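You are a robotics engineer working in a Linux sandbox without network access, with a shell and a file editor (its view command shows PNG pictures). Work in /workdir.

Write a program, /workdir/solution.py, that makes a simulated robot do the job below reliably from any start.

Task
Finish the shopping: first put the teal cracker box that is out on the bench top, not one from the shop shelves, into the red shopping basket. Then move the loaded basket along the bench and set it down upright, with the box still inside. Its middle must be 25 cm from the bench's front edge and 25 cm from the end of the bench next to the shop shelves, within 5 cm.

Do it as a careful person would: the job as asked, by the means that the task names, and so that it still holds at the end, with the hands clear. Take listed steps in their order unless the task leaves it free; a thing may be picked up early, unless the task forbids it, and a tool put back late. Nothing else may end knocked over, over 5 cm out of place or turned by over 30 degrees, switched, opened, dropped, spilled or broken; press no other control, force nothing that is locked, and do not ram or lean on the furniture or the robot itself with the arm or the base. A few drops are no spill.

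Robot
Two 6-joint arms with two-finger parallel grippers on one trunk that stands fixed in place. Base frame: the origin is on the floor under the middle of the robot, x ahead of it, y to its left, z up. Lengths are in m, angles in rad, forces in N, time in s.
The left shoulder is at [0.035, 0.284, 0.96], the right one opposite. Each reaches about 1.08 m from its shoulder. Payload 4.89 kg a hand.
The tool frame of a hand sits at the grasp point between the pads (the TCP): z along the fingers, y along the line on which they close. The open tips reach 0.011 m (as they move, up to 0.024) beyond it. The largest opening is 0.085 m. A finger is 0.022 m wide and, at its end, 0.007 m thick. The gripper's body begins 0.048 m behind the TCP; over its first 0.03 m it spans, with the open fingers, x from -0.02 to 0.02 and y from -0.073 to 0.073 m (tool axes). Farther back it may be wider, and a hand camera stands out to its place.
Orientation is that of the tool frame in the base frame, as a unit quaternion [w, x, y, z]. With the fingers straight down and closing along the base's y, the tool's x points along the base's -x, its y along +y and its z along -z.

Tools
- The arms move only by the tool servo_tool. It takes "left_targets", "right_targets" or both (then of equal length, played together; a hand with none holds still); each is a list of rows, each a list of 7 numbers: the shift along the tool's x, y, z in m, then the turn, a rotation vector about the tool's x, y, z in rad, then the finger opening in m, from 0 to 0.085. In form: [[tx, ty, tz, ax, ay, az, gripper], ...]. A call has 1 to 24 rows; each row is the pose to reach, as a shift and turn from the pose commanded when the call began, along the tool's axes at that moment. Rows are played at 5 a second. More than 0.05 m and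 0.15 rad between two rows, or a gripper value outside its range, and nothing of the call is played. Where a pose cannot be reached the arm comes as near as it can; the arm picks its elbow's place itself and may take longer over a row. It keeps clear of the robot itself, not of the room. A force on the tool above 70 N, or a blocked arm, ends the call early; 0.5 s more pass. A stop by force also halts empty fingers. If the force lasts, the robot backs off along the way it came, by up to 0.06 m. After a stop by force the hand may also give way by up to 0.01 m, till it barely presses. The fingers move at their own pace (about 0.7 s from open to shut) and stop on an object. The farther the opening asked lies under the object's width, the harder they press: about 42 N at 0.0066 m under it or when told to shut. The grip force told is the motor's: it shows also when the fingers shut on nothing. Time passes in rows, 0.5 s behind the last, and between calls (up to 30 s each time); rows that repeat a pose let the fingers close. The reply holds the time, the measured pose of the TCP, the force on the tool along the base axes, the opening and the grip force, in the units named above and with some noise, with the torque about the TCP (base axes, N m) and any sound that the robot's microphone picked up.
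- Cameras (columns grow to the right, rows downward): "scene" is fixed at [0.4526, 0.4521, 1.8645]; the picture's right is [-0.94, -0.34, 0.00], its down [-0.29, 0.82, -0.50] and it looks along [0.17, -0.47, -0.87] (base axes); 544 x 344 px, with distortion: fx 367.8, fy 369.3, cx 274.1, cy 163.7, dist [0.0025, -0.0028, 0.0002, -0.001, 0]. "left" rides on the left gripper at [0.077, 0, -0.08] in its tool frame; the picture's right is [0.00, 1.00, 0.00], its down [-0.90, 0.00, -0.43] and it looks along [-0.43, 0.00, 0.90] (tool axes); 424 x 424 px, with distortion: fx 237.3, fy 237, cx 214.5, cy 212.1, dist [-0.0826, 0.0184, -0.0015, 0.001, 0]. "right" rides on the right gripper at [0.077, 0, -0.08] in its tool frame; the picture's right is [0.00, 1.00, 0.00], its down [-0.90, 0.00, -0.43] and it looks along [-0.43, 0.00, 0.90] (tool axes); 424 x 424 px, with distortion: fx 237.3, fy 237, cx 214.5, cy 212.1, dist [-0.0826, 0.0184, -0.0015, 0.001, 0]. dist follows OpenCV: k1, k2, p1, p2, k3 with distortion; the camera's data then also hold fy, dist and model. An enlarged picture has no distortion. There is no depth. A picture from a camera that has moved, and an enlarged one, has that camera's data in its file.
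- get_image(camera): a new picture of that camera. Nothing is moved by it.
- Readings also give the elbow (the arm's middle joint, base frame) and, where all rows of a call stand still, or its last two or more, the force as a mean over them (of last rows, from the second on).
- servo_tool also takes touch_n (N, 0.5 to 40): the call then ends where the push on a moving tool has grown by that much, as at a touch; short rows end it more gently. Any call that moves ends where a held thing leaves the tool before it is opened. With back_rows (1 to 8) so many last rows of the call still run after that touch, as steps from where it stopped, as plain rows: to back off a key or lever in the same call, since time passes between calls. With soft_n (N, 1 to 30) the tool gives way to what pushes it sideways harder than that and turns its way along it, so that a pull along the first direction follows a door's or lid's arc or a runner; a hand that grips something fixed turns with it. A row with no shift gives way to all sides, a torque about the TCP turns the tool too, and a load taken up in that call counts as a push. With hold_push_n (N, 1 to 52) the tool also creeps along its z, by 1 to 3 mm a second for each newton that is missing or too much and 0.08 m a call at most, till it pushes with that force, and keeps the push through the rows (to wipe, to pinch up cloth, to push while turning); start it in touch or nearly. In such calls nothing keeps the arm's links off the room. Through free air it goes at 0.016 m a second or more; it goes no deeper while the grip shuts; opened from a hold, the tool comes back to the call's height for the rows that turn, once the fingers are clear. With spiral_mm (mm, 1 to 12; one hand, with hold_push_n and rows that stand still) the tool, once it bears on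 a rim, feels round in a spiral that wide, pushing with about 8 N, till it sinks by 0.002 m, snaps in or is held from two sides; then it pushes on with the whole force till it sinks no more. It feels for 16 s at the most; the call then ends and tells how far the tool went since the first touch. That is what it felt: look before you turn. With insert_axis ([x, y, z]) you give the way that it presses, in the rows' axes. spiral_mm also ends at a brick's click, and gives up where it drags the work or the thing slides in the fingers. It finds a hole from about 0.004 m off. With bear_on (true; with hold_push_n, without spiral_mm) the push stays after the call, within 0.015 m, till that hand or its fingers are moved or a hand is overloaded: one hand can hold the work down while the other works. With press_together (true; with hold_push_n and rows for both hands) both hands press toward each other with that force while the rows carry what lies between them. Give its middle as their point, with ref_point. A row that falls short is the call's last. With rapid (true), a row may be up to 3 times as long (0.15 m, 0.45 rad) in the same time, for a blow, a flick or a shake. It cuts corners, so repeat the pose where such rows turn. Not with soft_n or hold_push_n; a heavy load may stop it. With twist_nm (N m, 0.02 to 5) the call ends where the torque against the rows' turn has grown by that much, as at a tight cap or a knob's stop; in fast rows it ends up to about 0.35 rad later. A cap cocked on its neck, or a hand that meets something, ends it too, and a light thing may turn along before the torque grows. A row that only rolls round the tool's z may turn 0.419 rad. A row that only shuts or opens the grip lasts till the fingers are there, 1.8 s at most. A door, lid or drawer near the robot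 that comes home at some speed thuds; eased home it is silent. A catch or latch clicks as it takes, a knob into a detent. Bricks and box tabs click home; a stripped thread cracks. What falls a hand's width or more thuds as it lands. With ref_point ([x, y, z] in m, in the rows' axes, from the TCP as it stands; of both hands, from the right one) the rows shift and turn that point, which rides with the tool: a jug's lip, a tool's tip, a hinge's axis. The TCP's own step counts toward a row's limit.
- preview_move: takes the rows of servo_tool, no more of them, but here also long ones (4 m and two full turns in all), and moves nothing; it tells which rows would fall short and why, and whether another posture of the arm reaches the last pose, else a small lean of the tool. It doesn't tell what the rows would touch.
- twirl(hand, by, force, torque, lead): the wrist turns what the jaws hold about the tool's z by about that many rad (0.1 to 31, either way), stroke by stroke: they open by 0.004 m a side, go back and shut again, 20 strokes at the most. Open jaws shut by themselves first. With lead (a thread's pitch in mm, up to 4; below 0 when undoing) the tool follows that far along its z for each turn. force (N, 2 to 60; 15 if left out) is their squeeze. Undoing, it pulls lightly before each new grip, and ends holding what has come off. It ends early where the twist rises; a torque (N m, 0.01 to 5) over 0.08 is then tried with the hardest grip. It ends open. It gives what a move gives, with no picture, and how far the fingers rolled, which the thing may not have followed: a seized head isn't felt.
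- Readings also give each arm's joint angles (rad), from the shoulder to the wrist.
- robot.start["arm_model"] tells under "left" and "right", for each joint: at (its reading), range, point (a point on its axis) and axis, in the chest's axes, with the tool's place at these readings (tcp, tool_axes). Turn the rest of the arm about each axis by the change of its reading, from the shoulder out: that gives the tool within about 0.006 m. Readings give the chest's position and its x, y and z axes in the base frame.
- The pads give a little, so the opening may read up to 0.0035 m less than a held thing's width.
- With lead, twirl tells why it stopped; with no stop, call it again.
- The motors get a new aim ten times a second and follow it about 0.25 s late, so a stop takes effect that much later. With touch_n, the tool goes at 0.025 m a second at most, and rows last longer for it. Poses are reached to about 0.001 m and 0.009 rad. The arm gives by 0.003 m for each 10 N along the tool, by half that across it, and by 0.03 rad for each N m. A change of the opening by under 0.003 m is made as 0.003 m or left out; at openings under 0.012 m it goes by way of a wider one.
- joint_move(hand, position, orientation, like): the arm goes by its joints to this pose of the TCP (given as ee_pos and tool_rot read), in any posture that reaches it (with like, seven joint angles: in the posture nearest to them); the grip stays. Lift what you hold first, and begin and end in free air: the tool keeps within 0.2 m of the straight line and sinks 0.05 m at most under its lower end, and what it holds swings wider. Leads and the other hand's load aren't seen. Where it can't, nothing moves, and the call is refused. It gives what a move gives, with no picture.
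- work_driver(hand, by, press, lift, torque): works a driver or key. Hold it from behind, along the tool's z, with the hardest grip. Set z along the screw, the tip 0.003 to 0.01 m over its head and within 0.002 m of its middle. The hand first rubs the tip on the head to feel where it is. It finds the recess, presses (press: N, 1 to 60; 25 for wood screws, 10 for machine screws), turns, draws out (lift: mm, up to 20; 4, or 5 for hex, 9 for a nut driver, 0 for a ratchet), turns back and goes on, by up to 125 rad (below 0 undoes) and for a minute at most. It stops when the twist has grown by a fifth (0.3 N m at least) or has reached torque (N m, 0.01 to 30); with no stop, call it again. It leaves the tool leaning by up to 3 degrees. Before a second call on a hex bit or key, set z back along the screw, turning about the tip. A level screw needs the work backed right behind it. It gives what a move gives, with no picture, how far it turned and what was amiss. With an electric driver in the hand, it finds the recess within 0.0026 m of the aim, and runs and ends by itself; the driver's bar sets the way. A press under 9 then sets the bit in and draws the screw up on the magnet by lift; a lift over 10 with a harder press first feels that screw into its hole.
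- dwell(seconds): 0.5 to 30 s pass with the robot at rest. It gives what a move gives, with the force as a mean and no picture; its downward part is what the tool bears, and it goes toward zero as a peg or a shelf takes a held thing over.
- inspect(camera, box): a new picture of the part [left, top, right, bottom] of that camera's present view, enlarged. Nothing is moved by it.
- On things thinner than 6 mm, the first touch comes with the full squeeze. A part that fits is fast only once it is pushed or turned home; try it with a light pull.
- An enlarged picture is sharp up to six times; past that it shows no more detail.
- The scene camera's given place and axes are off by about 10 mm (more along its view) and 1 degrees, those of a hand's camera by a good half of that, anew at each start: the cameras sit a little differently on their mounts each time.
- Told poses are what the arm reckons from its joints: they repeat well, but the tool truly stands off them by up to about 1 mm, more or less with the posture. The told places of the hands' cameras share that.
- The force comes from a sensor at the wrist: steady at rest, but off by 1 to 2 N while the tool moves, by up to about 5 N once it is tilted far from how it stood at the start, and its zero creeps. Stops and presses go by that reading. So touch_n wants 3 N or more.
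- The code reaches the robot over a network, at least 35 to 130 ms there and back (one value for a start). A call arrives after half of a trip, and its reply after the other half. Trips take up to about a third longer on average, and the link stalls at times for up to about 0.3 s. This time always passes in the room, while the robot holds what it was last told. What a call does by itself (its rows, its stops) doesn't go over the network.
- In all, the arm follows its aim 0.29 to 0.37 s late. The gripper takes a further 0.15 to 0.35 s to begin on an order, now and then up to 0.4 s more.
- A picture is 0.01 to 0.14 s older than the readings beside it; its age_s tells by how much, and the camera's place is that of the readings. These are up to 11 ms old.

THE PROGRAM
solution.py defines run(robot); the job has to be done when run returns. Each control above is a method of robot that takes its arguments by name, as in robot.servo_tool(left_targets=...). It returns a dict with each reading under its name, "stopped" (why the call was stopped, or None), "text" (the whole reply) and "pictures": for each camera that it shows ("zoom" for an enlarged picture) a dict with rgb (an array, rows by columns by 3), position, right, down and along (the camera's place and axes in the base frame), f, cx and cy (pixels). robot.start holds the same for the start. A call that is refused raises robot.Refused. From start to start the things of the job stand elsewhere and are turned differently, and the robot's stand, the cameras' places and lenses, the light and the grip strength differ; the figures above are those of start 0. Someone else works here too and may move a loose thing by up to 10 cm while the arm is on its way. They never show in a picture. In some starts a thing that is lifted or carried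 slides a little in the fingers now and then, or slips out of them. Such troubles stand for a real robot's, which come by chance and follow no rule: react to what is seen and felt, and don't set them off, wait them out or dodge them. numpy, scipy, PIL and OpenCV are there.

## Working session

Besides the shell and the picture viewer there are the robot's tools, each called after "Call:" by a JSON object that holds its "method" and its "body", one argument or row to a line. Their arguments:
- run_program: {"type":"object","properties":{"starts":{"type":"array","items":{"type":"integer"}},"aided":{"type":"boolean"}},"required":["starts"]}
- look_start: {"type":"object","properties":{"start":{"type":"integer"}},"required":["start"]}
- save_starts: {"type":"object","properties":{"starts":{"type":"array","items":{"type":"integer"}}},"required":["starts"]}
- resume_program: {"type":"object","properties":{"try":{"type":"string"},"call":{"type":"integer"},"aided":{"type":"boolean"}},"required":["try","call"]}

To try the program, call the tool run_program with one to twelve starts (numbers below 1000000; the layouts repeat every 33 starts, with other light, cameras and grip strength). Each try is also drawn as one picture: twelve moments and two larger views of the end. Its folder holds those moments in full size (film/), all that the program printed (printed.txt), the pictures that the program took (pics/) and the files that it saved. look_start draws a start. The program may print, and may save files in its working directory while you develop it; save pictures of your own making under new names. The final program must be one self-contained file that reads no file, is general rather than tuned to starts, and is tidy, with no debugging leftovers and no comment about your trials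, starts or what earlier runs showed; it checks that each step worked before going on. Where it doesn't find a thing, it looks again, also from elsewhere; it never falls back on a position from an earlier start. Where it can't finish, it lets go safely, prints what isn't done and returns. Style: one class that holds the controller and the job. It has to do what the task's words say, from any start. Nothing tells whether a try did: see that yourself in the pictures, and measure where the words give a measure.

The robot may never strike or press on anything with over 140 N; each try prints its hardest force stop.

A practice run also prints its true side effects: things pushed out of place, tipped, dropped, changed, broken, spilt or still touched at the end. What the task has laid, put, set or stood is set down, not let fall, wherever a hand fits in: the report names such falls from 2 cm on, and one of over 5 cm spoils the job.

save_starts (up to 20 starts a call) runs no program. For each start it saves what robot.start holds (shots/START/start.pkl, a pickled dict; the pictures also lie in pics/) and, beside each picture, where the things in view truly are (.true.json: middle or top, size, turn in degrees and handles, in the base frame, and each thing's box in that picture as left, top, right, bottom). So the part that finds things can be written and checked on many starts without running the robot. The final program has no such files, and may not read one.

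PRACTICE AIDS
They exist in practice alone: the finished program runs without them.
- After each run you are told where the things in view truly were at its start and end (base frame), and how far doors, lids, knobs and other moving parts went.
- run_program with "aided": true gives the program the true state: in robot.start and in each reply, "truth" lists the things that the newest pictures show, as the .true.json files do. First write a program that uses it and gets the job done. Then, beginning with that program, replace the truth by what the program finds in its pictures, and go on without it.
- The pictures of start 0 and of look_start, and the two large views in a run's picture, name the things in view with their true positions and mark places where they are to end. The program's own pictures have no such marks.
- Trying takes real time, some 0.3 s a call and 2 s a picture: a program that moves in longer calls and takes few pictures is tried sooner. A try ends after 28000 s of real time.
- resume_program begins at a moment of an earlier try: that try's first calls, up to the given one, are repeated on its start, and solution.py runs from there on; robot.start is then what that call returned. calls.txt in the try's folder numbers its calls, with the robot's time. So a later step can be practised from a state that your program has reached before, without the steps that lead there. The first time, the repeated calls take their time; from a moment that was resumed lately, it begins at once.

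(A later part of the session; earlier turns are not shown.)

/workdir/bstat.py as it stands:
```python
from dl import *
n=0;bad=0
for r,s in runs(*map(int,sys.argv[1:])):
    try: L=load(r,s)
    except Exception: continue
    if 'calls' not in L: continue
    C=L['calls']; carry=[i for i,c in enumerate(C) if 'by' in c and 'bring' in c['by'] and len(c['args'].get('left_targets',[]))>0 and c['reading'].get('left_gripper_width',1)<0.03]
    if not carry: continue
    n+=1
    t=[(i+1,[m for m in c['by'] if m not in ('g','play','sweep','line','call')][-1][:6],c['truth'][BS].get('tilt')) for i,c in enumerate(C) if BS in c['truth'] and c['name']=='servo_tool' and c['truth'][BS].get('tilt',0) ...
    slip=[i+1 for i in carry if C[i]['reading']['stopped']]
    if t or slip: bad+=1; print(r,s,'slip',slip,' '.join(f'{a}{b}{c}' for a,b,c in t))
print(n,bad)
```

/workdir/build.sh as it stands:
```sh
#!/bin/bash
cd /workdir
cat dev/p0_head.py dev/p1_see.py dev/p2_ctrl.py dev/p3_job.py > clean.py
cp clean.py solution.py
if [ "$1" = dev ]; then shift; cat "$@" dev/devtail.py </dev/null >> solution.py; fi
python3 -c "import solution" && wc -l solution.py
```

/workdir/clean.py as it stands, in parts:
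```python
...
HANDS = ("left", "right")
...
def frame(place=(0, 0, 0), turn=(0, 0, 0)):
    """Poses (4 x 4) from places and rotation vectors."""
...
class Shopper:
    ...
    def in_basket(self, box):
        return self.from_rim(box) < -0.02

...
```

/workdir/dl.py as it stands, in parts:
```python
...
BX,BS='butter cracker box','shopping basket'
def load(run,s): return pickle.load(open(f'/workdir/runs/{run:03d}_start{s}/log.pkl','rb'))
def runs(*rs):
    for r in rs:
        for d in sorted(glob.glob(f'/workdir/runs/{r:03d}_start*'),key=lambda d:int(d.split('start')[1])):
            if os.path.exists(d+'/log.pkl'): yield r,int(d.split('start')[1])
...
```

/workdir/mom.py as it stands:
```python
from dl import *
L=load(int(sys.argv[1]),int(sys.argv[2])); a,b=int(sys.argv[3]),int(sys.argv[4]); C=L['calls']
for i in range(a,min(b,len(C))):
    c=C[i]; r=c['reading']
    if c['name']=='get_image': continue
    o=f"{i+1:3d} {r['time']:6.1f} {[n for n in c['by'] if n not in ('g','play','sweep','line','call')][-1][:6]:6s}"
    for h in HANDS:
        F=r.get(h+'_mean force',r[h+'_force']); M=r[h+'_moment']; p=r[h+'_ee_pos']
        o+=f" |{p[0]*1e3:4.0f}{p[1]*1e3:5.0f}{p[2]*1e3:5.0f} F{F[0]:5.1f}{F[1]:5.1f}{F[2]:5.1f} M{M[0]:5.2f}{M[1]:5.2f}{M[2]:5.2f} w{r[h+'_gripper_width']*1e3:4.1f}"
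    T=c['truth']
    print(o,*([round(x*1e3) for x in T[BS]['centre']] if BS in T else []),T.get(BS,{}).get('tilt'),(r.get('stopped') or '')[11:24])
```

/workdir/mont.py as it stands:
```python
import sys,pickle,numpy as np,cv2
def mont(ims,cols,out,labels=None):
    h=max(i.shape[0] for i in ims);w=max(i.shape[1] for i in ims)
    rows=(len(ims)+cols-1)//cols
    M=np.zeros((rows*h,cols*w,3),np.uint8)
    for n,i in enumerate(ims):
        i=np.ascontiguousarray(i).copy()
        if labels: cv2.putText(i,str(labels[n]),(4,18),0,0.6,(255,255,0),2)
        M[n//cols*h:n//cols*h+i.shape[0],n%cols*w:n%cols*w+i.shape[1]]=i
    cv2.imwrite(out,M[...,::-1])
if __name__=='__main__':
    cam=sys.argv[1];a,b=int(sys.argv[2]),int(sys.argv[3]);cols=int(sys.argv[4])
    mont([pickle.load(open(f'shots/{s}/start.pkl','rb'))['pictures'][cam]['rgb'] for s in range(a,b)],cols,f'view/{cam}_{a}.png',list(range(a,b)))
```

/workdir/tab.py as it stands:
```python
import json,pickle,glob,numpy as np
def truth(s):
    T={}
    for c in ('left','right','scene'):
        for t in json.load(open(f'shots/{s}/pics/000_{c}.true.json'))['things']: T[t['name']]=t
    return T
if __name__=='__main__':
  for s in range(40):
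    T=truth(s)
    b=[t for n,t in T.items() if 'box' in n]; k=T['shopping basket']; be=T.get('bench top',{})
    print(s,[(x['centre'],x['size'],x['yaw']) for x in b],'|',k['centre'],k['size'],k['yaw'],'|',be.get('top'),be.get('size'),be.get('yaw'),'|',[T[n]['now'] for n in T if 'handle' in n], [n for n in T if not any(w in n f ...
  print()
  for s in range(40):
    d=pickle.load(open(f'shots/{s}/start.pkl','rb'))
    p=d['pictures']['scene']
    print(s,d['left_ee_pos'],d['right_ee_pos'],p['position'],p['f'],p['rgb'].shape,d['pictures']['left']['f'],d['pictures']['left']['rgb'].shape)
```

Call:
{"method": "run_program", "body": {
  "starts": [2021,2023,2032,2039,2044,2034,1043,2038],
  "aided": true
}}

```text
start 2021: the program ran to its end; ended at 218 s after 106 calls; force stops 0; side effects: none; picture: runs/030_start2021/film.png
truly, at the start (base frame, m): butter cracker box middle [0.85, -0.283, 0.966], turned 90.0 degrees; shopping basket middle [0.792, 0.064, 0.975], turned -177.0 degrees; bench top top [0.911, -0.325, 0.86], turned -90.0 degrees; shopping basket right handle middle [0.631, 0.053, 1.094], turned to 90.0 degrees (shut 90.0, open -12.0); flap middle [0.641, -0.605, 1.04], turned to -0.0 degrees (shut 0.0, open 170.0); cocoa cookie box middle [0.641, -0.605, 0.95], turned -90.0 degrees
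truly, at the end (base frame, m): butter cracker box middle [0.759, 0.393, 0.97], turned 60.0 degrees; shopping basket middle [0.758, 0.391, 0.975], turned -177.0 degrees; bench top top [0.911, -0.325, 0.86], turned -90.0 degrees; shopping basket right handle middle [0.596, 0.382, 1.094], turned to 90.0 degrees (shut 90.0, open -12.0); flap middle [0.641, -0.605, 1.04], turned to -0.0 degrees (shut 0.0, open 170.0)
truly, parts that move: shopping basket right handle turns from 90 (shut) to -12 (open) degrees: 90 at the start, 90 to 90 on the way, 90 at the end; flap turns from 0 (shut) to 170 (open) degrees: -0 at the start, -0 to -0 on the way, -0 at the end; shopping basket left handle turns from 90 (shut) to -12 (open) degrees: 90 at the start, 90 to 90 on the way, 90 at the end; void key slides from 0 (shut) to 3 (open) mm: -0 at the start, -0 to -0 on the way, -0 at the end; clear key slides from 0 (shut) to 3 (open) mm: -0 at the start, -0 to -0 on the way, -0 at the end; no sale key slides from 0 (shut) to 3 (open) mm: -0 at the start, -0 to -0 on the way, -0 at the end; total key slides from 0 (shut) to 3 (open) mm: -0 at the start, -0 to -0 on the way, -0 at the end; 0 key slides from 0 (shut) to 3 (open) mm: -0 at the start, -0 to -0 on the way, -0 at the end
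Done: the box is in the basket, which stands 0.3 cm from its mark.

start 2023: the program ran to its end; ended at 176 s after 89 calls; force stops 0; side effects: none; picture: runs/030_start2023/film.png
truly, at the start (base frame, m): butter cracker box middle [0.585, -0.338, 0.966], turned 99.0 degrees; shopping basket middle [0.667, 0.05, 0.975], turned 90.0 degrees; bench top top [0.911, -0.275, 0.86], turned -90.0 degrees; shopping basket right handle middle [0.665, 0.212, 1.094], turned to 90.0 degrees (shut 90.0, open -12.0); shopping basket left handle middle [0.667, -0.112, 1.094], turned to 90.0 degrees (shut 90.0, open -12.0)
truly, at the end (base frame, m): butter cracker box middle [0.76, 0.45, 0.97], turned 69.0 degrees; shopping basket middle [0.758, 0.449, 0.975], turned 106.0 degrees; bench top top [0.911, -0.275, 0.86], turned -90.0 degrees; flap middle [0.641, -0.555, 1.04], turned to -0.0 degrees (shut 0.0, open 170.0); shopping basket right handle middle [0.714, 0.604, 1.094], turned to 90.0 degrees (shut 90.0, open -12.0)
truly, parts that move: shopping basket right handle turns from 90 (shut) to -12 (open) degrees: 90 at the start, 90 to 90 on the way, 90 at the end; shopping basket left handle turns from 90 (shut) to -12 (open) degrees: 90 at the start, 90 to 90 on the way, 90 at the end; flap turns from 0 (shut) to 170 (open) degrees: -0 at the start, -0 to -0 on the way, -0 at the end; ink pad lid turns from 0 (shut) to 180 (open) degrees: -0 at the start, -0 to -0 on the way, -0 at the end; cash drawer slides from 0 (shut) to 270 (open) mm: 0 at the start, 0 to 0 on the way, 0 at the end; no sale key slides from 0 (shut) to 3 (open) mm: -0 at the start, -0 to -0 on the way, -0 at the end; clear key slides from 0 (shut) to 3 (open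) mm: -0 at the start, -0 to -0 on the way, -0 at the end; void key slides from 0 (shut) to 3 (open) mm: -0 at the start, -0 to -0 on the way, -0 at the end
Done: the box is in the basket, which stands 0.2 cm from its mark.

start 2032: the program ran to its end; ended at 224 s after 109 calls; force stops 0; side effects: none; picture: runs/030_start2032/film.png
truly, at the start (base frame, m): butter cracker box middle [0.663, -0.406, 0.966], turned -167.0 degrees; shopping basket middle [0.775, -0.112, 0.975], turned -165.0 degrees; bench top top [0.911, -0.375, 0.86], turned -90.0 degrees; shopping basket right handle middle [0.619, -0.154, 1.094], turned to 90.0 degrees (shut 90.0, open -12.0)
truly, at the end (base frame, m): butter cracker box middle [0.768, 0.362, 0.97], turned -120.0 degrees; shopping basket middle [0.766, 0.355, 0.975], turned -151.0 degrees; bench top top [0.911, -0.375, 0.86], turned -90.0 degrees; shopping basket right handle middle [0.625, 0.274, 1.094], turned to 90.0 degrees (shut 90.0, open -12.0); flap middle [0.641, -0.655, 1.04], turned to -0.0 degrees (shut 0.0, open 170.0)
truly, parts that move: shopping basket right handle turns from 90 (shut) to -12 (open) degrees: 90 at the start, 90 to 90 on the way, 90 at the end; flap turns from 0 (shut) to 170 (open) degrees: -0 at the start, -0 to -0 on the way, -0 at the end; shopping basket left handle turns from 90 (shut) to -12 (open) degrees: 90 at the start, 90 to 90 on the way, 90 at the end; ink pad lid turns from 0 (shut) to 180 (open) degrees: -0 at the start, -0 to -0 on the way, -0 at the end; void key slides from 0 (shut) to 3 (open) mm: -0 at the start, -0 to -0 on the way, -0 at the end; clear key slides from 0 (shut) to 3 (open) mm: -0 at the start, -0 to -0 on the way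, -0 at the end; no sale key slides from 0 (shut) to 3 (open) mm: -0 at the start, -0 to -0 on the way, -0 at the end; total key slides from 0 (shut) to 3 (open) mm: -0 at the start, -0 to -0 on the way, -0 at the end
Setback: the load slipped out of the fingers.
Done: the box is in the basket, which stands 0.2 cm from its mark.

start 2039: the program ran to its end; ended at 208 s after 108 calls; force stops 0; side effects: none; picture: runs/030_start2039/film.png
truly, at the start (base frame, m): butter cracker box middle [0.553, -0.344, 0.966], turned -14.0 degrees; shopping basket middle [0.664, 0.019, 0.975], turned 16.0 degrees; bench top top [0.861, -0.325, 0.86], turned -90.0 degrees; shopping basket left handle middle [0.508, -0.025, 1.094], turned to 90.0 degrees (shut 90.0, open -12.0)
truly, at the end (base frame, m): butter cracker box middle [0.715, 0.407, 0.97], turned -135.0 degrees; shopping basket middle [0.722, 0.406, 0.975], turned 15.0 degrees; bench top top [0.861, -0.325, 0.86], turned -90.0 degrees; shopping basket left handle middle [0.565, 0.365, 1.094], turned to 90.0 degrees (shut 90.0, open -12.0); flap middle [0.591, -0.605, 1.04], turned to -0.0 degrees (shut 0.0, open 170.0)
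truly, parts that move: shopping basket left handle turns from 90 (shut) to -12 (open) degrees: 90 at the start, 90 to 90 on the way, 90 at the end; flap turns from 0 (shut) to 170 (open) degrees: -0 at the start, -0 to -0 on the way, -0 at the end; shopping basket right handle turns from 90 (shut) to -12 (open) degrees: 90 at the start, 90 to 90 on the way, 90 at the end; ink pad lid turns from 0 (shut) to 180 (open) degrees: -0 at the start, -0 to -0 on the way, -0 at the end; no sale key slides from 0 (shut) to 3 (open) mm: -0 at the start, -0 to -0 on the way, -0 at the end; clear key slides from 0 (shut) to 3 (open) mm: -0 at the start, -0 to -0 on the way, -0 at the end; total key slides from 0 (shut) to 3 (open) mm: -0 at the start, -0 to -0 on the way, -0 at the end; void key slides from 0 (shut) to 3 (open) mm: -0 at the start, -0 to -0 on the way, -0 at the end
Setback: the box has slid in the fingers.
Done: the box is in the basket, which stands 0.4 cm from its mark.

start 2044: the program ran to its end; ended at 224 s after 108 calls; force stops 0; side effects: none; picture: runs/030_start2044/film.png
truly, at the start (base frame, m): butter cracker box middle [0.558, -0.312, 0.966], turned 32.0 degrees; shopping basket middle [0.684, 0.019, 0.975], turned -8.0 degrees; bench top top [0.911, -0.325, 0.86], turned -90.0 degrees; shopping basket left handle middle [0.524, 0.044, 1.094], turned to 90.0 degrees (shut 90.0, open -12.0)
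truly, at the end (base frame, m): butter cracker box middle [0.769, 0.423, 0.97], turned 74.0 degrees; shopping basket middle [0.764, 0.408, 0.975], turned 6.0 degrees; bench top top [0.911, -0.325, 0.86], turned -90.0 degrees; shopping basket left handle middle [0.603, 0.392, 1.094], turned to 90.0 degrees (shut 90.0, open -12.0); flap middle [0.641, -0.605, 1.04], turned to -0.0 degrees (shut 0.0, open 170.0)
truly, parts that move: shopping basket left handle turns from 90 (shut) to -12 (open) degrees: 90 at the start, 90 to 90 on the way, 90 at the end; flap turns from 0 (shut) to 170 (open) degrees: -0 at the start, -0 to -0 on the way, -0 at the end; shopping basket right handle turns from 90 (shut) to -12 (open) degrees: 90 at the start, 90 to 90 on the way, 90 at the end; cash drawer slides from 0 (shut) to 270 (open) mm: 0 at the start, 0 to 0 on the way, 0 at the end; ink pad lid turns from 0 (shut) to 180 (open) degrees: -0 at the start, -0 to -0 on the way, -0 at the end; void key slides from 0 (shut) to 3 (open) mm: -0 at the start, -0 to -0 on the way, -0 at the end; clear key slides from 0 (shut) to 3 (open) mm: -0 at the start, -0 to -0 on the way, -0 at the end; no sale key slides from 0 (shut) to 3 (open) mm: -0 at the start, -0 to -0 on the way, -0 at the end
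Setback: the load slipped out of the fingers.
Done: the box is in the basket, which stands 1.0 cm from its mark.

start 2034: the program ran to its end; ended at 213 s after 110 calls; force stops 0; side effects: none; picture: runs/030_start2034/film.png
truly, at the start (base frame, m): butter cracker box middle [0.466, -0.576, 0.966], turned 97.0 degrees; shopping basket middle [0.579, -0.016, 0.975], turned -87.0 degrees; bench top top [0.811, -0.375, 0.86], turned -90.0 degrees; shopping basket left handle middle [0.57, 0.145, 1.094], turned to 90.0 degrees (shut 90.0, open -12.0); shopping basket right handle middle [0.59, -0.178, 1.094], turned to 90.0 degrees (shut 90.0, open -12.0)
truly, at the end (base frame, m): butter cracker box middle [0.668, 0.353, 0.97], turned 37.0 degrees; shopping basket middle [0.664, 0.36, 0.975], turned -86.0 degrees; bench top top [0.811, -0.375, 0.86], turned -90.0 degrees; shopping basket left handle middle [0.655, 0.521, 1.094], turned to 90.0 degrees (shut 90.0, open -12.0); flap middle [0.541, -0.655, 1.04], turned to -0.0 degrees (shut 0.0, open 170.0); shopping basket right handle middle [0.675, 0.198, 1.094], turned to 90.0 degrees (shut 90.0, open -12.0)
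truly, parts that move: shopping basket left handle turns from 90 (shut) to -12 (open) degrees: 90 at the start, 90 to 90 on the way, 90 at the end; shopping basket right handle turns from 90 (shut) to -12 (open) degrees: 90 at the start, 90 to 90 on the way, 90 at the end; flap turns from 0 (shut) to 170 (open) degrees: -0 at the start, -0 to -0 on the way, -0 at the end; ink pad lid turns from 0 (shut) to 180 (open) degrees: -0 at the start, -0 to -0 on the way, -0 at the end; clear key slides from 0 (shut) to 3 (open) mm: -0 at the start, -0 to -0 on the way, -0 at the end; no sale key slides from 0 (shut) to 3 (open) mm: -0 at the start, -0 to -0 on the way, -0 at the end; void key slides from 0 (shut) to 3 (open) mm: -0 at the start, -0 to -0 on the way, -0 at the end; total key slides from 0 (shut) to 3 (open) mm: -0 at the start, -0 to -0 on the way, -0 at the end
Setback: the load slipped out of the fingers.
Done: the box is in the basket, which stands 1.2 cm from its mark.

start 1043: the program ran to its end; ended at 137 s after 69 calls; force stops 0; side effects: none; picture: runs/030_start1043/film.png
truly, at the start (base frame, m): butter cracker box middle [0.547, -0.453, 0.966], turned -89.0 degrees; shopping basket middle [0.701, 0.084, 0.975], turned -163.0 degrees; bench top top [0.861, -0.325, 0.86], turned -90.0 degrees; shopping basket right handle middle [0.547, 0.035, 1.094], turned to 90.0 degrees (shut 90.0, open -12.0)
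truly, at the end (base frame, m): butter cracker box middle [0.712, 0.422, 0.97], turned -121.0 degrees; shopping basket middle [0.716, 0.421, 0.975], turned -165.0 degrees; bench top top [0.861, -0.325, 0.86], turned -90.0 degrees; shopping basket right handle middle [0.56, 0.378, 1.094], turned to 90.0 degrees (shut 90.0, open -12.0); flap middle [0.591, -0.605, 1.04], turned to -0.0 degrees (shut 0.0, open 170.0)
truly, parts that move: shopping basket right handle turns from 90 (shut) to -12 (open) degrees: 90 at the start, 90 to 90 on the way, 90 at the end; flap turns from 0 (shut) to 170 (open) degrees: -0 at the start, -0 to -0 on the way, -0 at the end; shopping basket left handle turns from 90 (shut) to -12 (open) degrees: 90 at the start, 90 to 90 on the way, 90 at the end; ink pad lid turns from 0 (shut) to 180 (open) degrees: -0 at the start, -0 to -0 on the way, -0 at the end; cash drawer slides from 0 (shut) to 270 (open) mm: 0 at the start, 0 to 0 on the way, 0 at the end; cash key slides from 0 (shut) to 3 (open) mm: -0 at the start, -0 to -0 on the way, -0 at the end; total key slides from 0 (shut) to 3 (open) mm: -0 at the start, -0 to -0 on the way, -0 at the end; void key slides from 0 (shut) to 3 (open) mm: -0 at the start, -0 to -0 on the way, -0 at the end
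Done: the box is in the basket, which stands 1.9 cm from its mark.

start 2038: the program ran to its end; ended at 152 s after 76 calls; force stops 0; side effects: none; picture: runs/030_start2038/film.png
truly, at the start (base frame, m): butter cracker box middle [0.497, -0.592, 0.966], turned -82.0 degrees; shopping basket middle [0.756, 0.079, 0.975], turned -107.0 degrees; bench top top [0.861, -0.325, 0.86], turned -90.0 degrees; shopping basket right handle middle [0.71, -0.076, 1.094], turned to 90.0 degrees (shut 90.0, open -12.0)
truly, at the end (base frame, m): butter cracker box middle [0.707, 0.396, 0.97], turned -113.0 degrees; shopping basket middle [0.708, 0.397, 0.975], turned -107.0 degrees; bench top top [0.861, -0.325, 0.86], turned -90.0 degrees; flap middle [0.591, -0.605, 1.04], turned to -0.0 degrees (shut 0.0, open 170.0); shopping basket right handle middle [0.663, 0.241, 1.094], turned to 90.0 degrees (shut 90.0, open -12.0); shopping basket left handle middle [0.755, 0.552, 1.094], turned to 90.0 degrees (shut 90.0, open -12.0)
truly, parts that move: shopping basket right handle turns from 90 (shut) to -12 (open) degrees: 90 at the start, 90 to 90 on the way, 90 at the end; shopping basket left handle turns from 90 (shut) to -12 (open) degrees: 90 at the start, 90 to 90 on the way, 90 at the end; flap turns from 0 (shut) to 170 (open) degrees: -0 at the start, -0 to -0 on the way, -0 at the end; ink pad lid turns from 0 (shut) to 180 (open) degrees: -0 at the start, -0 to -0 on the way, -0 at the end; bench scale tare button slides from 0 (shut) to 2 (open) mm: -0 at the start, -0 to -0 on the way, -0 at the end; void key slides from 0 (shut) to 3 (open) mm: -0 at the start, -0 to -0 on the way, -0 at the end; clear key slides from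 0 (shut) to 3 (open) mm: -0 at the start, -0 to -0 on the way, -0 at the end; no sale key slides from 0 (shut) to 3 (open) mm: -0 at the start, -0 to -0 on the way, -0 at the end
Done: the box is in the basket, which stands 0.4 cm from its mark.
```

```bash
cd /workdir && python bstat.py 30; python - <<'EOF'
from dl import *
for r,s in runs(30):
    L=load(r,s); T0=None
    for c in L['calls']:
        if 'cocoa cookie box' in c['truth']:
            T=c['truth']['cocoa cookie box']; T0=T0 or T
    print(s,T0['centre'],T['centre'],T['yaw'])
EOF
python mom.py 30 2021 50 104 | grep -v travel | cut -c1-150
```

```text
30 1043 slip [] 56bring4 57bring5
30 2021 slip [] 58bring4 59bring6 61set_do3 63set_do2 65set_do2
30 2032 slip [] 88bring2 89bring2
30 2034 slip [] 81bring3 82bring3 84set_do3 86set_do3 88set_do2 90set_do2
30 2044 slip [] 84bring2 85bring2 87set_do2
8 5
1043 [0.591, -0.605, 0.95] [0.591, -0.605, 0.95] -90.0
2021 [0.641, -0.605, 0.95] [0.641, -0.605, 0.95] -90.0
2023 [0.641, -0.555, 0.95] [0.641, -0.555, 0.95] -90.0
2032 [0.641, -0.655, 0.95] [0.641, -0.655, 0.95] -90.0
2034 [0.541, -0.655, 0.95] [0.541, -0.655, 0.95] -90.0
2038 [0.591, -0.605, 0.95] [0.591, -0.605, 0.95] -90.0
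2039 [0.591, -0.605, 0.95] [0.591, -0.605, 0.95] -90.0
2044 [0.641, -0.605, 0.95] [0.641, -0.605, 0.95] -90.0
 53  108.0 upward | 790  215 1148 F -0.2  0.2 -0.3 M-0.02-0.04 0.01 w58.5 | 731  -92 1147 F  1.9 -0.1  0.6 M 0.05 0.33 0.07 w57.9 792 64 975 0 
 54  112.3 reach_ | 791  202 1059 F  0.3  0.4 -0.2 M-0.06 0.03 0.00 w58.5 | 791  -79 1081 F  1.7 -0.4  1.1 M 0.09 0.35 0.14 w57.9 792 64 975 0 
 57  114.8 set_fi | 791  202 1058 F  0.4 -0.3 -0.2 M-0.71 0.05 0.08 w16.5 | 791  -79 1081 F  1.3 -0.7  1.3 M 0.07 0.38 0.17 w16.8 792 64 975 0 
 58  116.5 bring  | 791  203 1078 F  0.0  2.7 -9.1 M 0.52 0.01-0.04 w16.5 | 791  -80 1102 F  2.4 -3.1 -2.0 M 0.12 0.43 0.10 w16.5 791 72 986 4 
 59  121.4 bring  | 756  533 1081 F -1.1  3.1 -8.8 M 0.65-0.47-0.07 w16.5 | 755  249 1103 F  2.1 -5.2  0.9 M 0.08 0.41 0.00 w15.6 755 404 985 6 
 60  122.5 upward | 756  533 1082 F -0.5  4.2 -7.4 M 0.35-0.63-0.15 w16.5 | 755  249 1103 F  2.3 -5.2  0.9 M 0.16 0.35-0.01 w15.6 755 405 985 6 
 61  124.6 set_do | 756  543 1071 F  0.6  3.5 -5.6 M 0.27 0.39-0.06 w16.5 | 755  260 1105 F  2.8 -1.0  2.3 M 0.02 0.32-0.06 w15.6 755 410 981 3 row 7 
 62  125.8 upward | 756  541 1071 F -0.3  3.9 -6.5 M 0.39 0.08-0.02 w16.5 | 755  259 1105 F  2.2 -2.2  2.8 M 0.05 0.39 0.06 w15.6 755 409 981 3 
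 63  126.8 set_do | 755  544 1068 F -0.8  3.5 -5.7 M 0.33-0.02-0.07 w16.5 | 755  262 1106 F  2.5 -3.5  3.1 M 0.16 0.34-0.05 w15.6 755 410 979 2 
 64  128.0 upward | 755  544 1068 F -1.0  3.5 -6.5 M 0.31 0.15-0.03 w16.5 | 755  262 1106 F  2.1 -3.7  3.0 M 0.07 0.32-0.01 w15.6 755 410 979 2 
 65  129.1 set_do | 756  547 1064 F  1.0  3.3-10.2 M 0.57-0.53-0.01 w16.5 | 755  265 1107 F  0.0 -5.2  3.2 M 0.22 0.44 0.21 w15.6 755 412 978 2 
 66  130.3 upward | 756  547 1065 F  0.5  3.4 -7.7 M 0.54-0.60-0.16 w16.5 | 755  266 1106 F  1.4 -3.8  2.5 M 0.31 0.37 0.10 w15.6 755 412 978 2 
 67  131.3 set_do | 756  550 1062 F -0.2  3.0 -6.5 M 0.35-0.34-0.07 w16.5 | 755  269 1107 F  3.1 -3.5  2.6 M 0.17 0.50 0.01 w15.6 756 414 977 1 
 68  132.5 upward | 756  550 1062 F -0.3  3.6 -6.6 M 0.38-0.47-0.01 w16.5 | 755  269 1107 F  2.4 -3.7  2.6 M 0.19 0.51 0.07 w15.6 756 414 977 1 
 69  133.4 set_do | 756  552 1059 F -0.9  1.3 -5.7 M 0.29-0.02-0.07 w16.5 | 754  272 1107 F  4.1 -0.9  1.5 M 0.05 0.31-0.13 w15.6 755 415 975 0 
 70  134.6 upward | 756  553 1059 F -0.6  1.4 -6.3 M 0.30-0.14-0.08 w16.8 | 754  272 1107 F  2.6 -1.1  1.1 M 0.08 0.34-0.10 w15.6 755 415 975 0 
 71  135.6 set_do | 756  553 1058 F -1.5 -3.3 -0.3 M 0.45 0.27-0.35 w16.8 | 754  273 1108 F  3.2  2.3  0.6 M 0.23 0.29 0.04 w15.6 755 416 975 0 
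 72  136.7 upward | 756  553 1058 F -1.4 -2.3 -1.3 M 0.34 0.28-0.34 w16.8 | 754  273 1108 F  2.4  2.5  0.5 M 0.02 0.28-0.09 w15.6 755 416 975 0 
 73  139.1 set_fi | 756  553 1058 F  0.0  0.3 -0.7 M-0.06-0.02-0.01 w58.5 | 754  272 1108 F  1.8 -0.6  0.9 M 0.11 0.44 0.11 w58.8 755 416 975 0 
 74  140.3 upward | 756  553 1058 F -0.2  0.6 -0.1 M-0.08-0.02-0.01 w58.5 | 754  272 1108 F  2.2 -0.6  1.2 M 0.13 0.43 0.12 w58.8 755 416 975 0 
 75  142.0 let_go | 755  578 1142 F -0.2  0.5 -0.2 M-0.08-0.03-0.01 w58.5 | 695  267 1175 F  2.3  0.1  1.7 M 0.06 0.49 0.04 w58.8 755 416 975 0 
 86  173.9 upward | 854  575 1152 F -0.7 -0.2 -0.0 M 0.05-0.09 0.06 w58.5 | 594  258 1149 F  1.3 -0.8  0.8 M 0.17 0.29 0.15 w58.5 755 416 975 0 
 87  178.2 reach_ | 878  564 1066 F  0.1 -0.6  0.5 M 0.09 0.04 0.05 w58.5 | 644  271 1076 F  1.8 -0.2  0.8 M 0.07 0.35 0.11 w58.5 755 416 975 0 
 90  180.9 set_fi | 878  564 1066 F  0.3  0.6  0.8 M-0.01 0.19 0.03 w16.5 | 644  270 1076 F  0.4 -1.7  1.0 M-0.15 0.52-0.14 w16.8 756 417 975 0 
 91  182.7 bring  | 878  564 1085 F  0.4  1.9 -6.6 M 0.15-0.47 0.01 w16.5 | 645  270 1095 F  0.6 -1.5 -5.1 M-0.16 0.65-0.19 w16.8 757 417 994 0 
 92  183.8 bring  | 880  539 1086 F  2.4  3.5 -4.9 M-0.06 0.20-0.06 w16.5 | 646  245 1096 F -1.4 -3.3 -6.1 M-0.11 0.10 0.02 w16.8 758 392 995 0 
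 93  185.0 upward | 880  539 1086 F  1.9  3.2 -5.2 M 0.07-0.16-0.02 w16.5 | 646  245 1096 F -1.0 -3.2 -5.9 M-0.13 0.42-0.11 w16.8 758 391 995 0 
 94  187.2 set_do | 880  538 1066 F  1.2  0.9 -0.2 M-0.03 0.46 0.00 w16.5 | 646  244 1076 F  0.2 -1.5  1.1 M-0.16 0.93 0.01 w16.8 758 391 975 0 row 8 
 95  188.3 upward | 879  539 1066 F  0.2  0.3 -0.2 M-0.04 0.01-0.13 w16.5 | 646  244 1076 F  1.6 -0.6  0.3 M 0.26-0.14 0.21 w16.8 758 391 975 0 
 96  190.5 set_fi | 880  539 1066 F  0.0 -0.1 -0.1 M 0.06 0.02 0.05 w57.9 | 647  245 1076 F  1.4 -0.3  0.6 M 0.08 0.28 0.09 w58.5 758 391 975 0 
 97  191.7 upward | 880  539 1066 F  0.1 -0.2 -0.0 M 0.06-0.03 0.05 w57.9 | 647  245 1076 F  1.6 -0.1  0.5 M 0.08 0.29 0.10 w58.5 758 391 975 0 
 98  193.4 let_go | 855  549 1152 F  0.0 -0.3  0.0 M 0.06 0.00 0.06 w57.9 | 595  232 1149 F  1.1  0.2  0.2 M 0.04 0.22 0.03 w58.5 758 391 975 0 
```

```bash
cd /workdir && cat > bslide.py <<'EOF'
from dl import *
def M(rd,h): return frame(rd[h+'_ee_pos'],Rotation.from_quat(np.roll(rd[h+'_tool_rot'],-1)).as_rotvec())
rows=[]
for r,s in runs(*map(int,sys.argv[1:])):
    try: L=load(r,s)
    except Exception: continue
    if 'calls' not in L or 'by' not in L['calls'][0]: continue
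    C=L['calls']
    # did the box slide in this try?
    drop=0
    for i,c in enumerate(C):
        rd=c['reading']
        if c['name']=='servo_tool' and 'set_fingers' in c['by'] and 0.044<rd['right_gripper_width']<0.055 and rd['right_grasp_force']>12 and BX in c['truth']:
            z0=rd['right_ee_pos'][2]-c['truth'][BX]['centre'][2]
            for d in C[i+1:i+9]:
                if d['name']=='servo_tool' and 'bring' in d['by']: drop=max(drop,d['reading']['right_ee_pos'][2]-d['truth'][BX]['centre'][2]-z0)
    for i,c in enumerate(C):
        rd=c['reading']
        if c['name']=='servo_tool' and 'set_fingers' in c['by'] and all(0.008<rd[h+'_gripper_width']<0.03 for h in HANDS) and BS in c['truth']:
            lean={h:np.degrees(np.arccos(-M(rd,h)[2,2])) for h in HANDS}
            z0=np.mean([rd[h+'_ee_pos'][2] for h in HANDS])-c['truth'][BS]['centre'][2]; o=[]
            for d in C[i+1:i+5]:
                if d['name']=='servo_tool' and 'bring' in d['by']:
                    q=d['reading']; o.append(f"{(np.mean([q[h+'_ee_pos'][2] for h in HANDS])-d['truth'][BS]['centre'][2]-z0)*1e3:3.0f}mm t{d['truth'][BS]['tilt']} F{q['left_force'][2]:.0f}/{q['right_force'][2]:.0f}")
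            rows.append((lean['right'],f"{r} {s:4d} boxdrop {drop*1e3:3.0f} lean {lean['left']:.0f}/{lean['right']:.0f} g {rd['left_grasp_force']:.0f}/{rd['right_grasp_force']:.0f} | "+' | '.join(o)))
for _,o in sorted(rows): print(o)
EOF
python bslide.py $(seq 16 30)
```

```text
23 1044 boxdrop  49 lean 9/8 g 24/24 |  -0mm t0 F-7/-6 |   1mm t1 F-7/-5
19 1044 boxdrop  16 lean 9/9 g 24/24 |  16mm t4 F0/-5 |  16mm t5 F-0/-5
27 2034 boxdrop  50 lean 10/9 g 35/36 |  -0mm t0 F-5/-7 |  -0mm t0 F-4/-8
30 2034 boxdrop  50 lean 9/9 g 35/35 |  12mm t3 F-7/-1 |  12mm t3 F-7/-5
23 1039 boxdrop 189 lean 26/17 g 29/29 |  -1mm t0 F-5/-8 |  17mm t4 F-7/3 |  16mm t5 F-7/1
26   12 boxdrop 257 lean 17/17 g 22/22 |  -0mm t0 F-6/-5 |   0mm t1 F-6/-5 |  -0mm t1 F-6/-4
24    6 boxdrop 150 lean 9/17 g 18/23 |  18mm t6 F-7/-1 |  19mm t5 F-5/1 |  19mm t5 F-5/1
19 1053 boxdrop   5 lean 10/17 g 33/38 |   0mm t1 F-6/-6 |  -0mm t1 F-6/-5 |  -0mm t0 F-6/-6
19 1043 boxdrop 316 lean 9/17 g 26/32 |  16mm t5 F-7/-3 |  17mm t6 F-1/-4
27 2029 boxdrop   0 lean 26/17 g 32/32 |  -0mm t0 F-5/-7 |  -0mm t0 F-5/-6 |  -0mm t0 F-5/-6
23 1043 boxdrop 127 lean 8/17 g 27/32 |   0mm t1 F-8/-4 |  18mm t8 F-8/0
23 1056 boxdrop   1 lean 8/17 g 22/23 |  -0mm t0 F-5/-8 |  -0mm t0 F-5/-7
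19 1050 boxdrop   0 lean 10/17 g 38/42 |  -0mm t1 F-5/-8 |  -0mm t1 F-4/-8 |  -0mm t1 F-4/-8
27 2039 boxdrop  50 lean 9/17 g 30/32 |  -0mm t1 F-4/-7 |  20mm t8 F-6/3
17    0 boxdrop 317 lean 9/17 g 40/42 |   0mm t0 F-5/-8 |   0mm t0 F-4/-8
24   29 boxdrop 212 lean 9/17 g 32/34 |   0mm t0 F-5/-7 |  -0mm t0 F-5/-7 |  -0mm t0 F-5/-6
30 1043 boxdrop   0 lean 9/17 g 27/32 |  12mm t4 F-7/-0 |  13mm t5 F0/0
30 2039 boxdrop  20 lean 9/17 g 30/31 |   0mm t1 F-3/-7 |   2mm t1 F-7/-4
26   29 boxdrop 280 lean 9/17 g 31/33 |  -1mm t1 F-5/-6 |  -2mm t1 F-4/-7 |  -1mm t1 F-5/-6
27 2024 boxdrop  49 lean 10/17 g 40/44 |  -0mm t1 F-6/-7 |   2mm t2 F-8/-4 |   2mm t2 F-8/-4
23 1043 boxdrop 127 lean 8/26 g 27/31 |   0mm t0 F-6/-6 |  -0mm t0 F-5/-6
30 2032 boxdrop  49 lean 26/26 g 33/32 |   3mm t1 F-9/-4 |  10mm t2 F-5/-7 |  10mm t2 F-6/-6
23 1042 boxdrop   0 lean 26/26 g 33/32 |  12mm t3 F-6/-4 |  16mm t3 F-3/-6 |  16mm t3 F-4/-7
26    0 boxdrop 129 lean 9/26 g 37/42 |   0mm t0 F-6/-8 |   1mm t0 F-5/-8
19 1048 boxdrop 274 lean 17/26 g 37/37 |   8mm t2 F-4/-9 |   9mm t2 F-4/-8
26    7 boxdrop 127 lean 9/26 g 30/35 |   0mm t0 F-6/-7 |   0mm t0 F-6/-6
17    7 boxdrop 313 lean 9/26 g 29/35 |  -0mm t0 F-4/-7 |   0mm t0 F-4/-7
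17    4 boxdrop 317 lean 9/26 g 36/39 |   0mm t0 F-4/-7 |  -0mm t0 F-4/-7
18    7 boxdrop 309 lean 9/26 g 30/35 |  -1mm t0 F-5/-7 |   0mm t0 F-6/-7
16   55 boxdrop  15 lean 17/26 g 40/40 |  11mm t3 F-3/-9 |  21mm t3 F0/-6
26    3 boxdrop 194 lean 8/26 g 20/23 |  -1mm t0 F-5/-6 |  -0mm t0 F-5/-5
23 1051 boxdrop  19 lean 26/26 g 28/29 |   0mm t0 F-6/-7 |   3mm t1 F-7/-6
19 1043 boxdrop 316 lean 17/26 g 32/32 |   2mm t0 F-6/-5 |   2mm t1 F-6/-5
27 2036 boxdrop   6 lean 9/26 g 31/36 |  -1mm t1 F-5/-6 |   1mm t1 F-6/-5 |   1mm t1 F-6/-5
23 1048 boxdrop  14 lean 17/26 g 36/37 |   9mm t2 F-5/-8 |  16mm t1 F-5/-1
27 2032 boxdrop  14 lean 26/26 g 33/33 |   0mm t0 F-7/-6 |  21mm t4 F0/-5 |  22mm t5 F0/-5
27 2022 boxdrop  51 lean 26/36 g 21/20 |   0mm t0 F-5/-6 |   2mm t1 F-5/-4
26   15 boxdrop 107 lean 9/36 g 20/25 |  -0mm t0 F-7/-6 |   1mm t0 F-5/-7
19 1047 boxdrop   0 lean 9/36 g 38/44 |  -1mm t1 F-5/-7 |  -0mm t1 F-6/-6
30 2038 boxdrop   0 lean 9/36 g 22/23 |  -0mm t0 F-6/-8 |   0mm t0 F-5/-7
30 2021 boxdrop   0 lean 17/36 g 42/41 |   0mm t0 F-7/-5 |   0mm t0 F-5/-6
30 2023 boxdrop   5 lean 9/36 g 24/26 |  -0mm t0 F-4/-7 |  -1mm t0 F1/-7 |  -0mm t0 F1/-7
18    1 boxdrop 317 lean 9/36 g 24/26 |  -0mm t0 F-5/-6 |  -0mm t0 F-5/-6 |   0mm t0 F-4/-6
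19 1045 boxdrop   0 lean 17/36 g 42/42 |   0mm t0 F-4/-5 |  -0mm t0 F-4/-5
27 2023 boxdrop  49 lean 9/36 g 24/26 |  -1mm t1 F-4/-8 |  18mm t6 F-6/0 |  19mm t6 F-6/-0
19 1057 boxdrop   0 lean 9/36 g 38/42 |   0mm t1 F-5/-8 |  -1mm t1 F-4/-8 |  -0mm t1 F-4/-7
26    6 boxdrop 228 lean 9/36 g 21/23 |  -0mm t0 F-5/-8 |   4mm t1 F-5/-7 |   3mm t1 F-5/-7
30 2044 boxdrop  50 lean 8/42 g 29/35 |   1mm t1 F-6/-6 |   4mm t2 F-7/-5 |   4mm t2 F-6/-5
27 2021 boxdrop  10 lean 9/43 g 37/42 |  13mm t5 F-10/-2 |  15mm t6 F-9/-2
17    2 boxdrop 313 lean 9/43 g 27/31 |  10mm t4 F-7/-4 |  13mm t4 F1/-6 |  13mm t4 F0/-6
18    2 boxdrop 313 lean 9/43 g 28/31 |  12mm t4 F-6/-4 |  16mm t5 F-6/2 |  16mm t5 F-6/2
27 2018 boxdrop   0 lean 17/43 g 45/45 |  -1mm t0 F-6/-7 |   0mm t0 F-5/-7 |   0mm t0 F-4/-7
27 2021 boxdrop  10 lean 9/43 g 37/42 |  21mm t9 F-8/1
27 2044 boxdrop  17 lean 8/43 g 30/35 |  -1mm t1 F-4/-6 |   2mm t2 F-6/-5 |   3mm t2 F-6/-5
30 2021 boxdrop   0 lean 9/43 g 37/42 |   9mm t4 F-9/-2 |  13mm t6 F-9/1
19 1054 boxdrop  20 lean 9/43 g 23/27 |   0mm t0 F-4/-7 |   0mm t0 F0/-5 |   0mm t0 F0/-5
27 2039 boxdrop  50 lean 9/43 g 29/32 |  -0mm t1 F-2/-9 |  -1mm t1 F-3/-8
27 2015 boxdrop   0 lean 9/43 g 33/38 |   0mm t1 F-5/-9 |  -0mm t1 F-5/-7 |   1mm t1 F-5/-7
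```

```bash
cd /workdir && cat > hooks/moved.py <<'EOF'


def HOOK(S, T):
    # practice test: the program's belief is shifted after a look, as if the thing had been moved since
    rng = np.random.default_rng(int(np.asarray(S.robot.start['pictures']['scene']['rgb'], np.int64).sum()))
    todo = ['box', 'aside', 'basket', None, 'loaded']; find = S.find_things; plan = S.plan_loading; rim = S.from_rim
    def shift():
        a = rng.uniform(0, 2 * np.pi); d = rng.uniform(0.025, 0.1); print('  shift', round(d, 3), round(np.degrees(a)))
        return frame([d * np.cos(a), d * np.sin(a), 0])
    def find_things():
        find(); S.plan_loading = plan; S.from_rim = rim
        if not todo: return
        if todo[0] == 'loaded' and not S.in_basket(S.box): return
        what = todo.pop(0); print('test', what)
        if what == 'box': S.box = shift() @ S.box
        if what == 'basket': S.basket = shift() @ S.basket
        if what == 'loaded': m = shift(); S.basket = m @ S.basket; S.box = m @ S.box
        if what == 'aside': S.plan_loading = lambda: None; S.from_rim = lambda box: min(rim(box), 0.1)
    S.find_things = find_things
EOF
./build.sh dev hooks/moved.py
```

```text
1120 solution.py
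```

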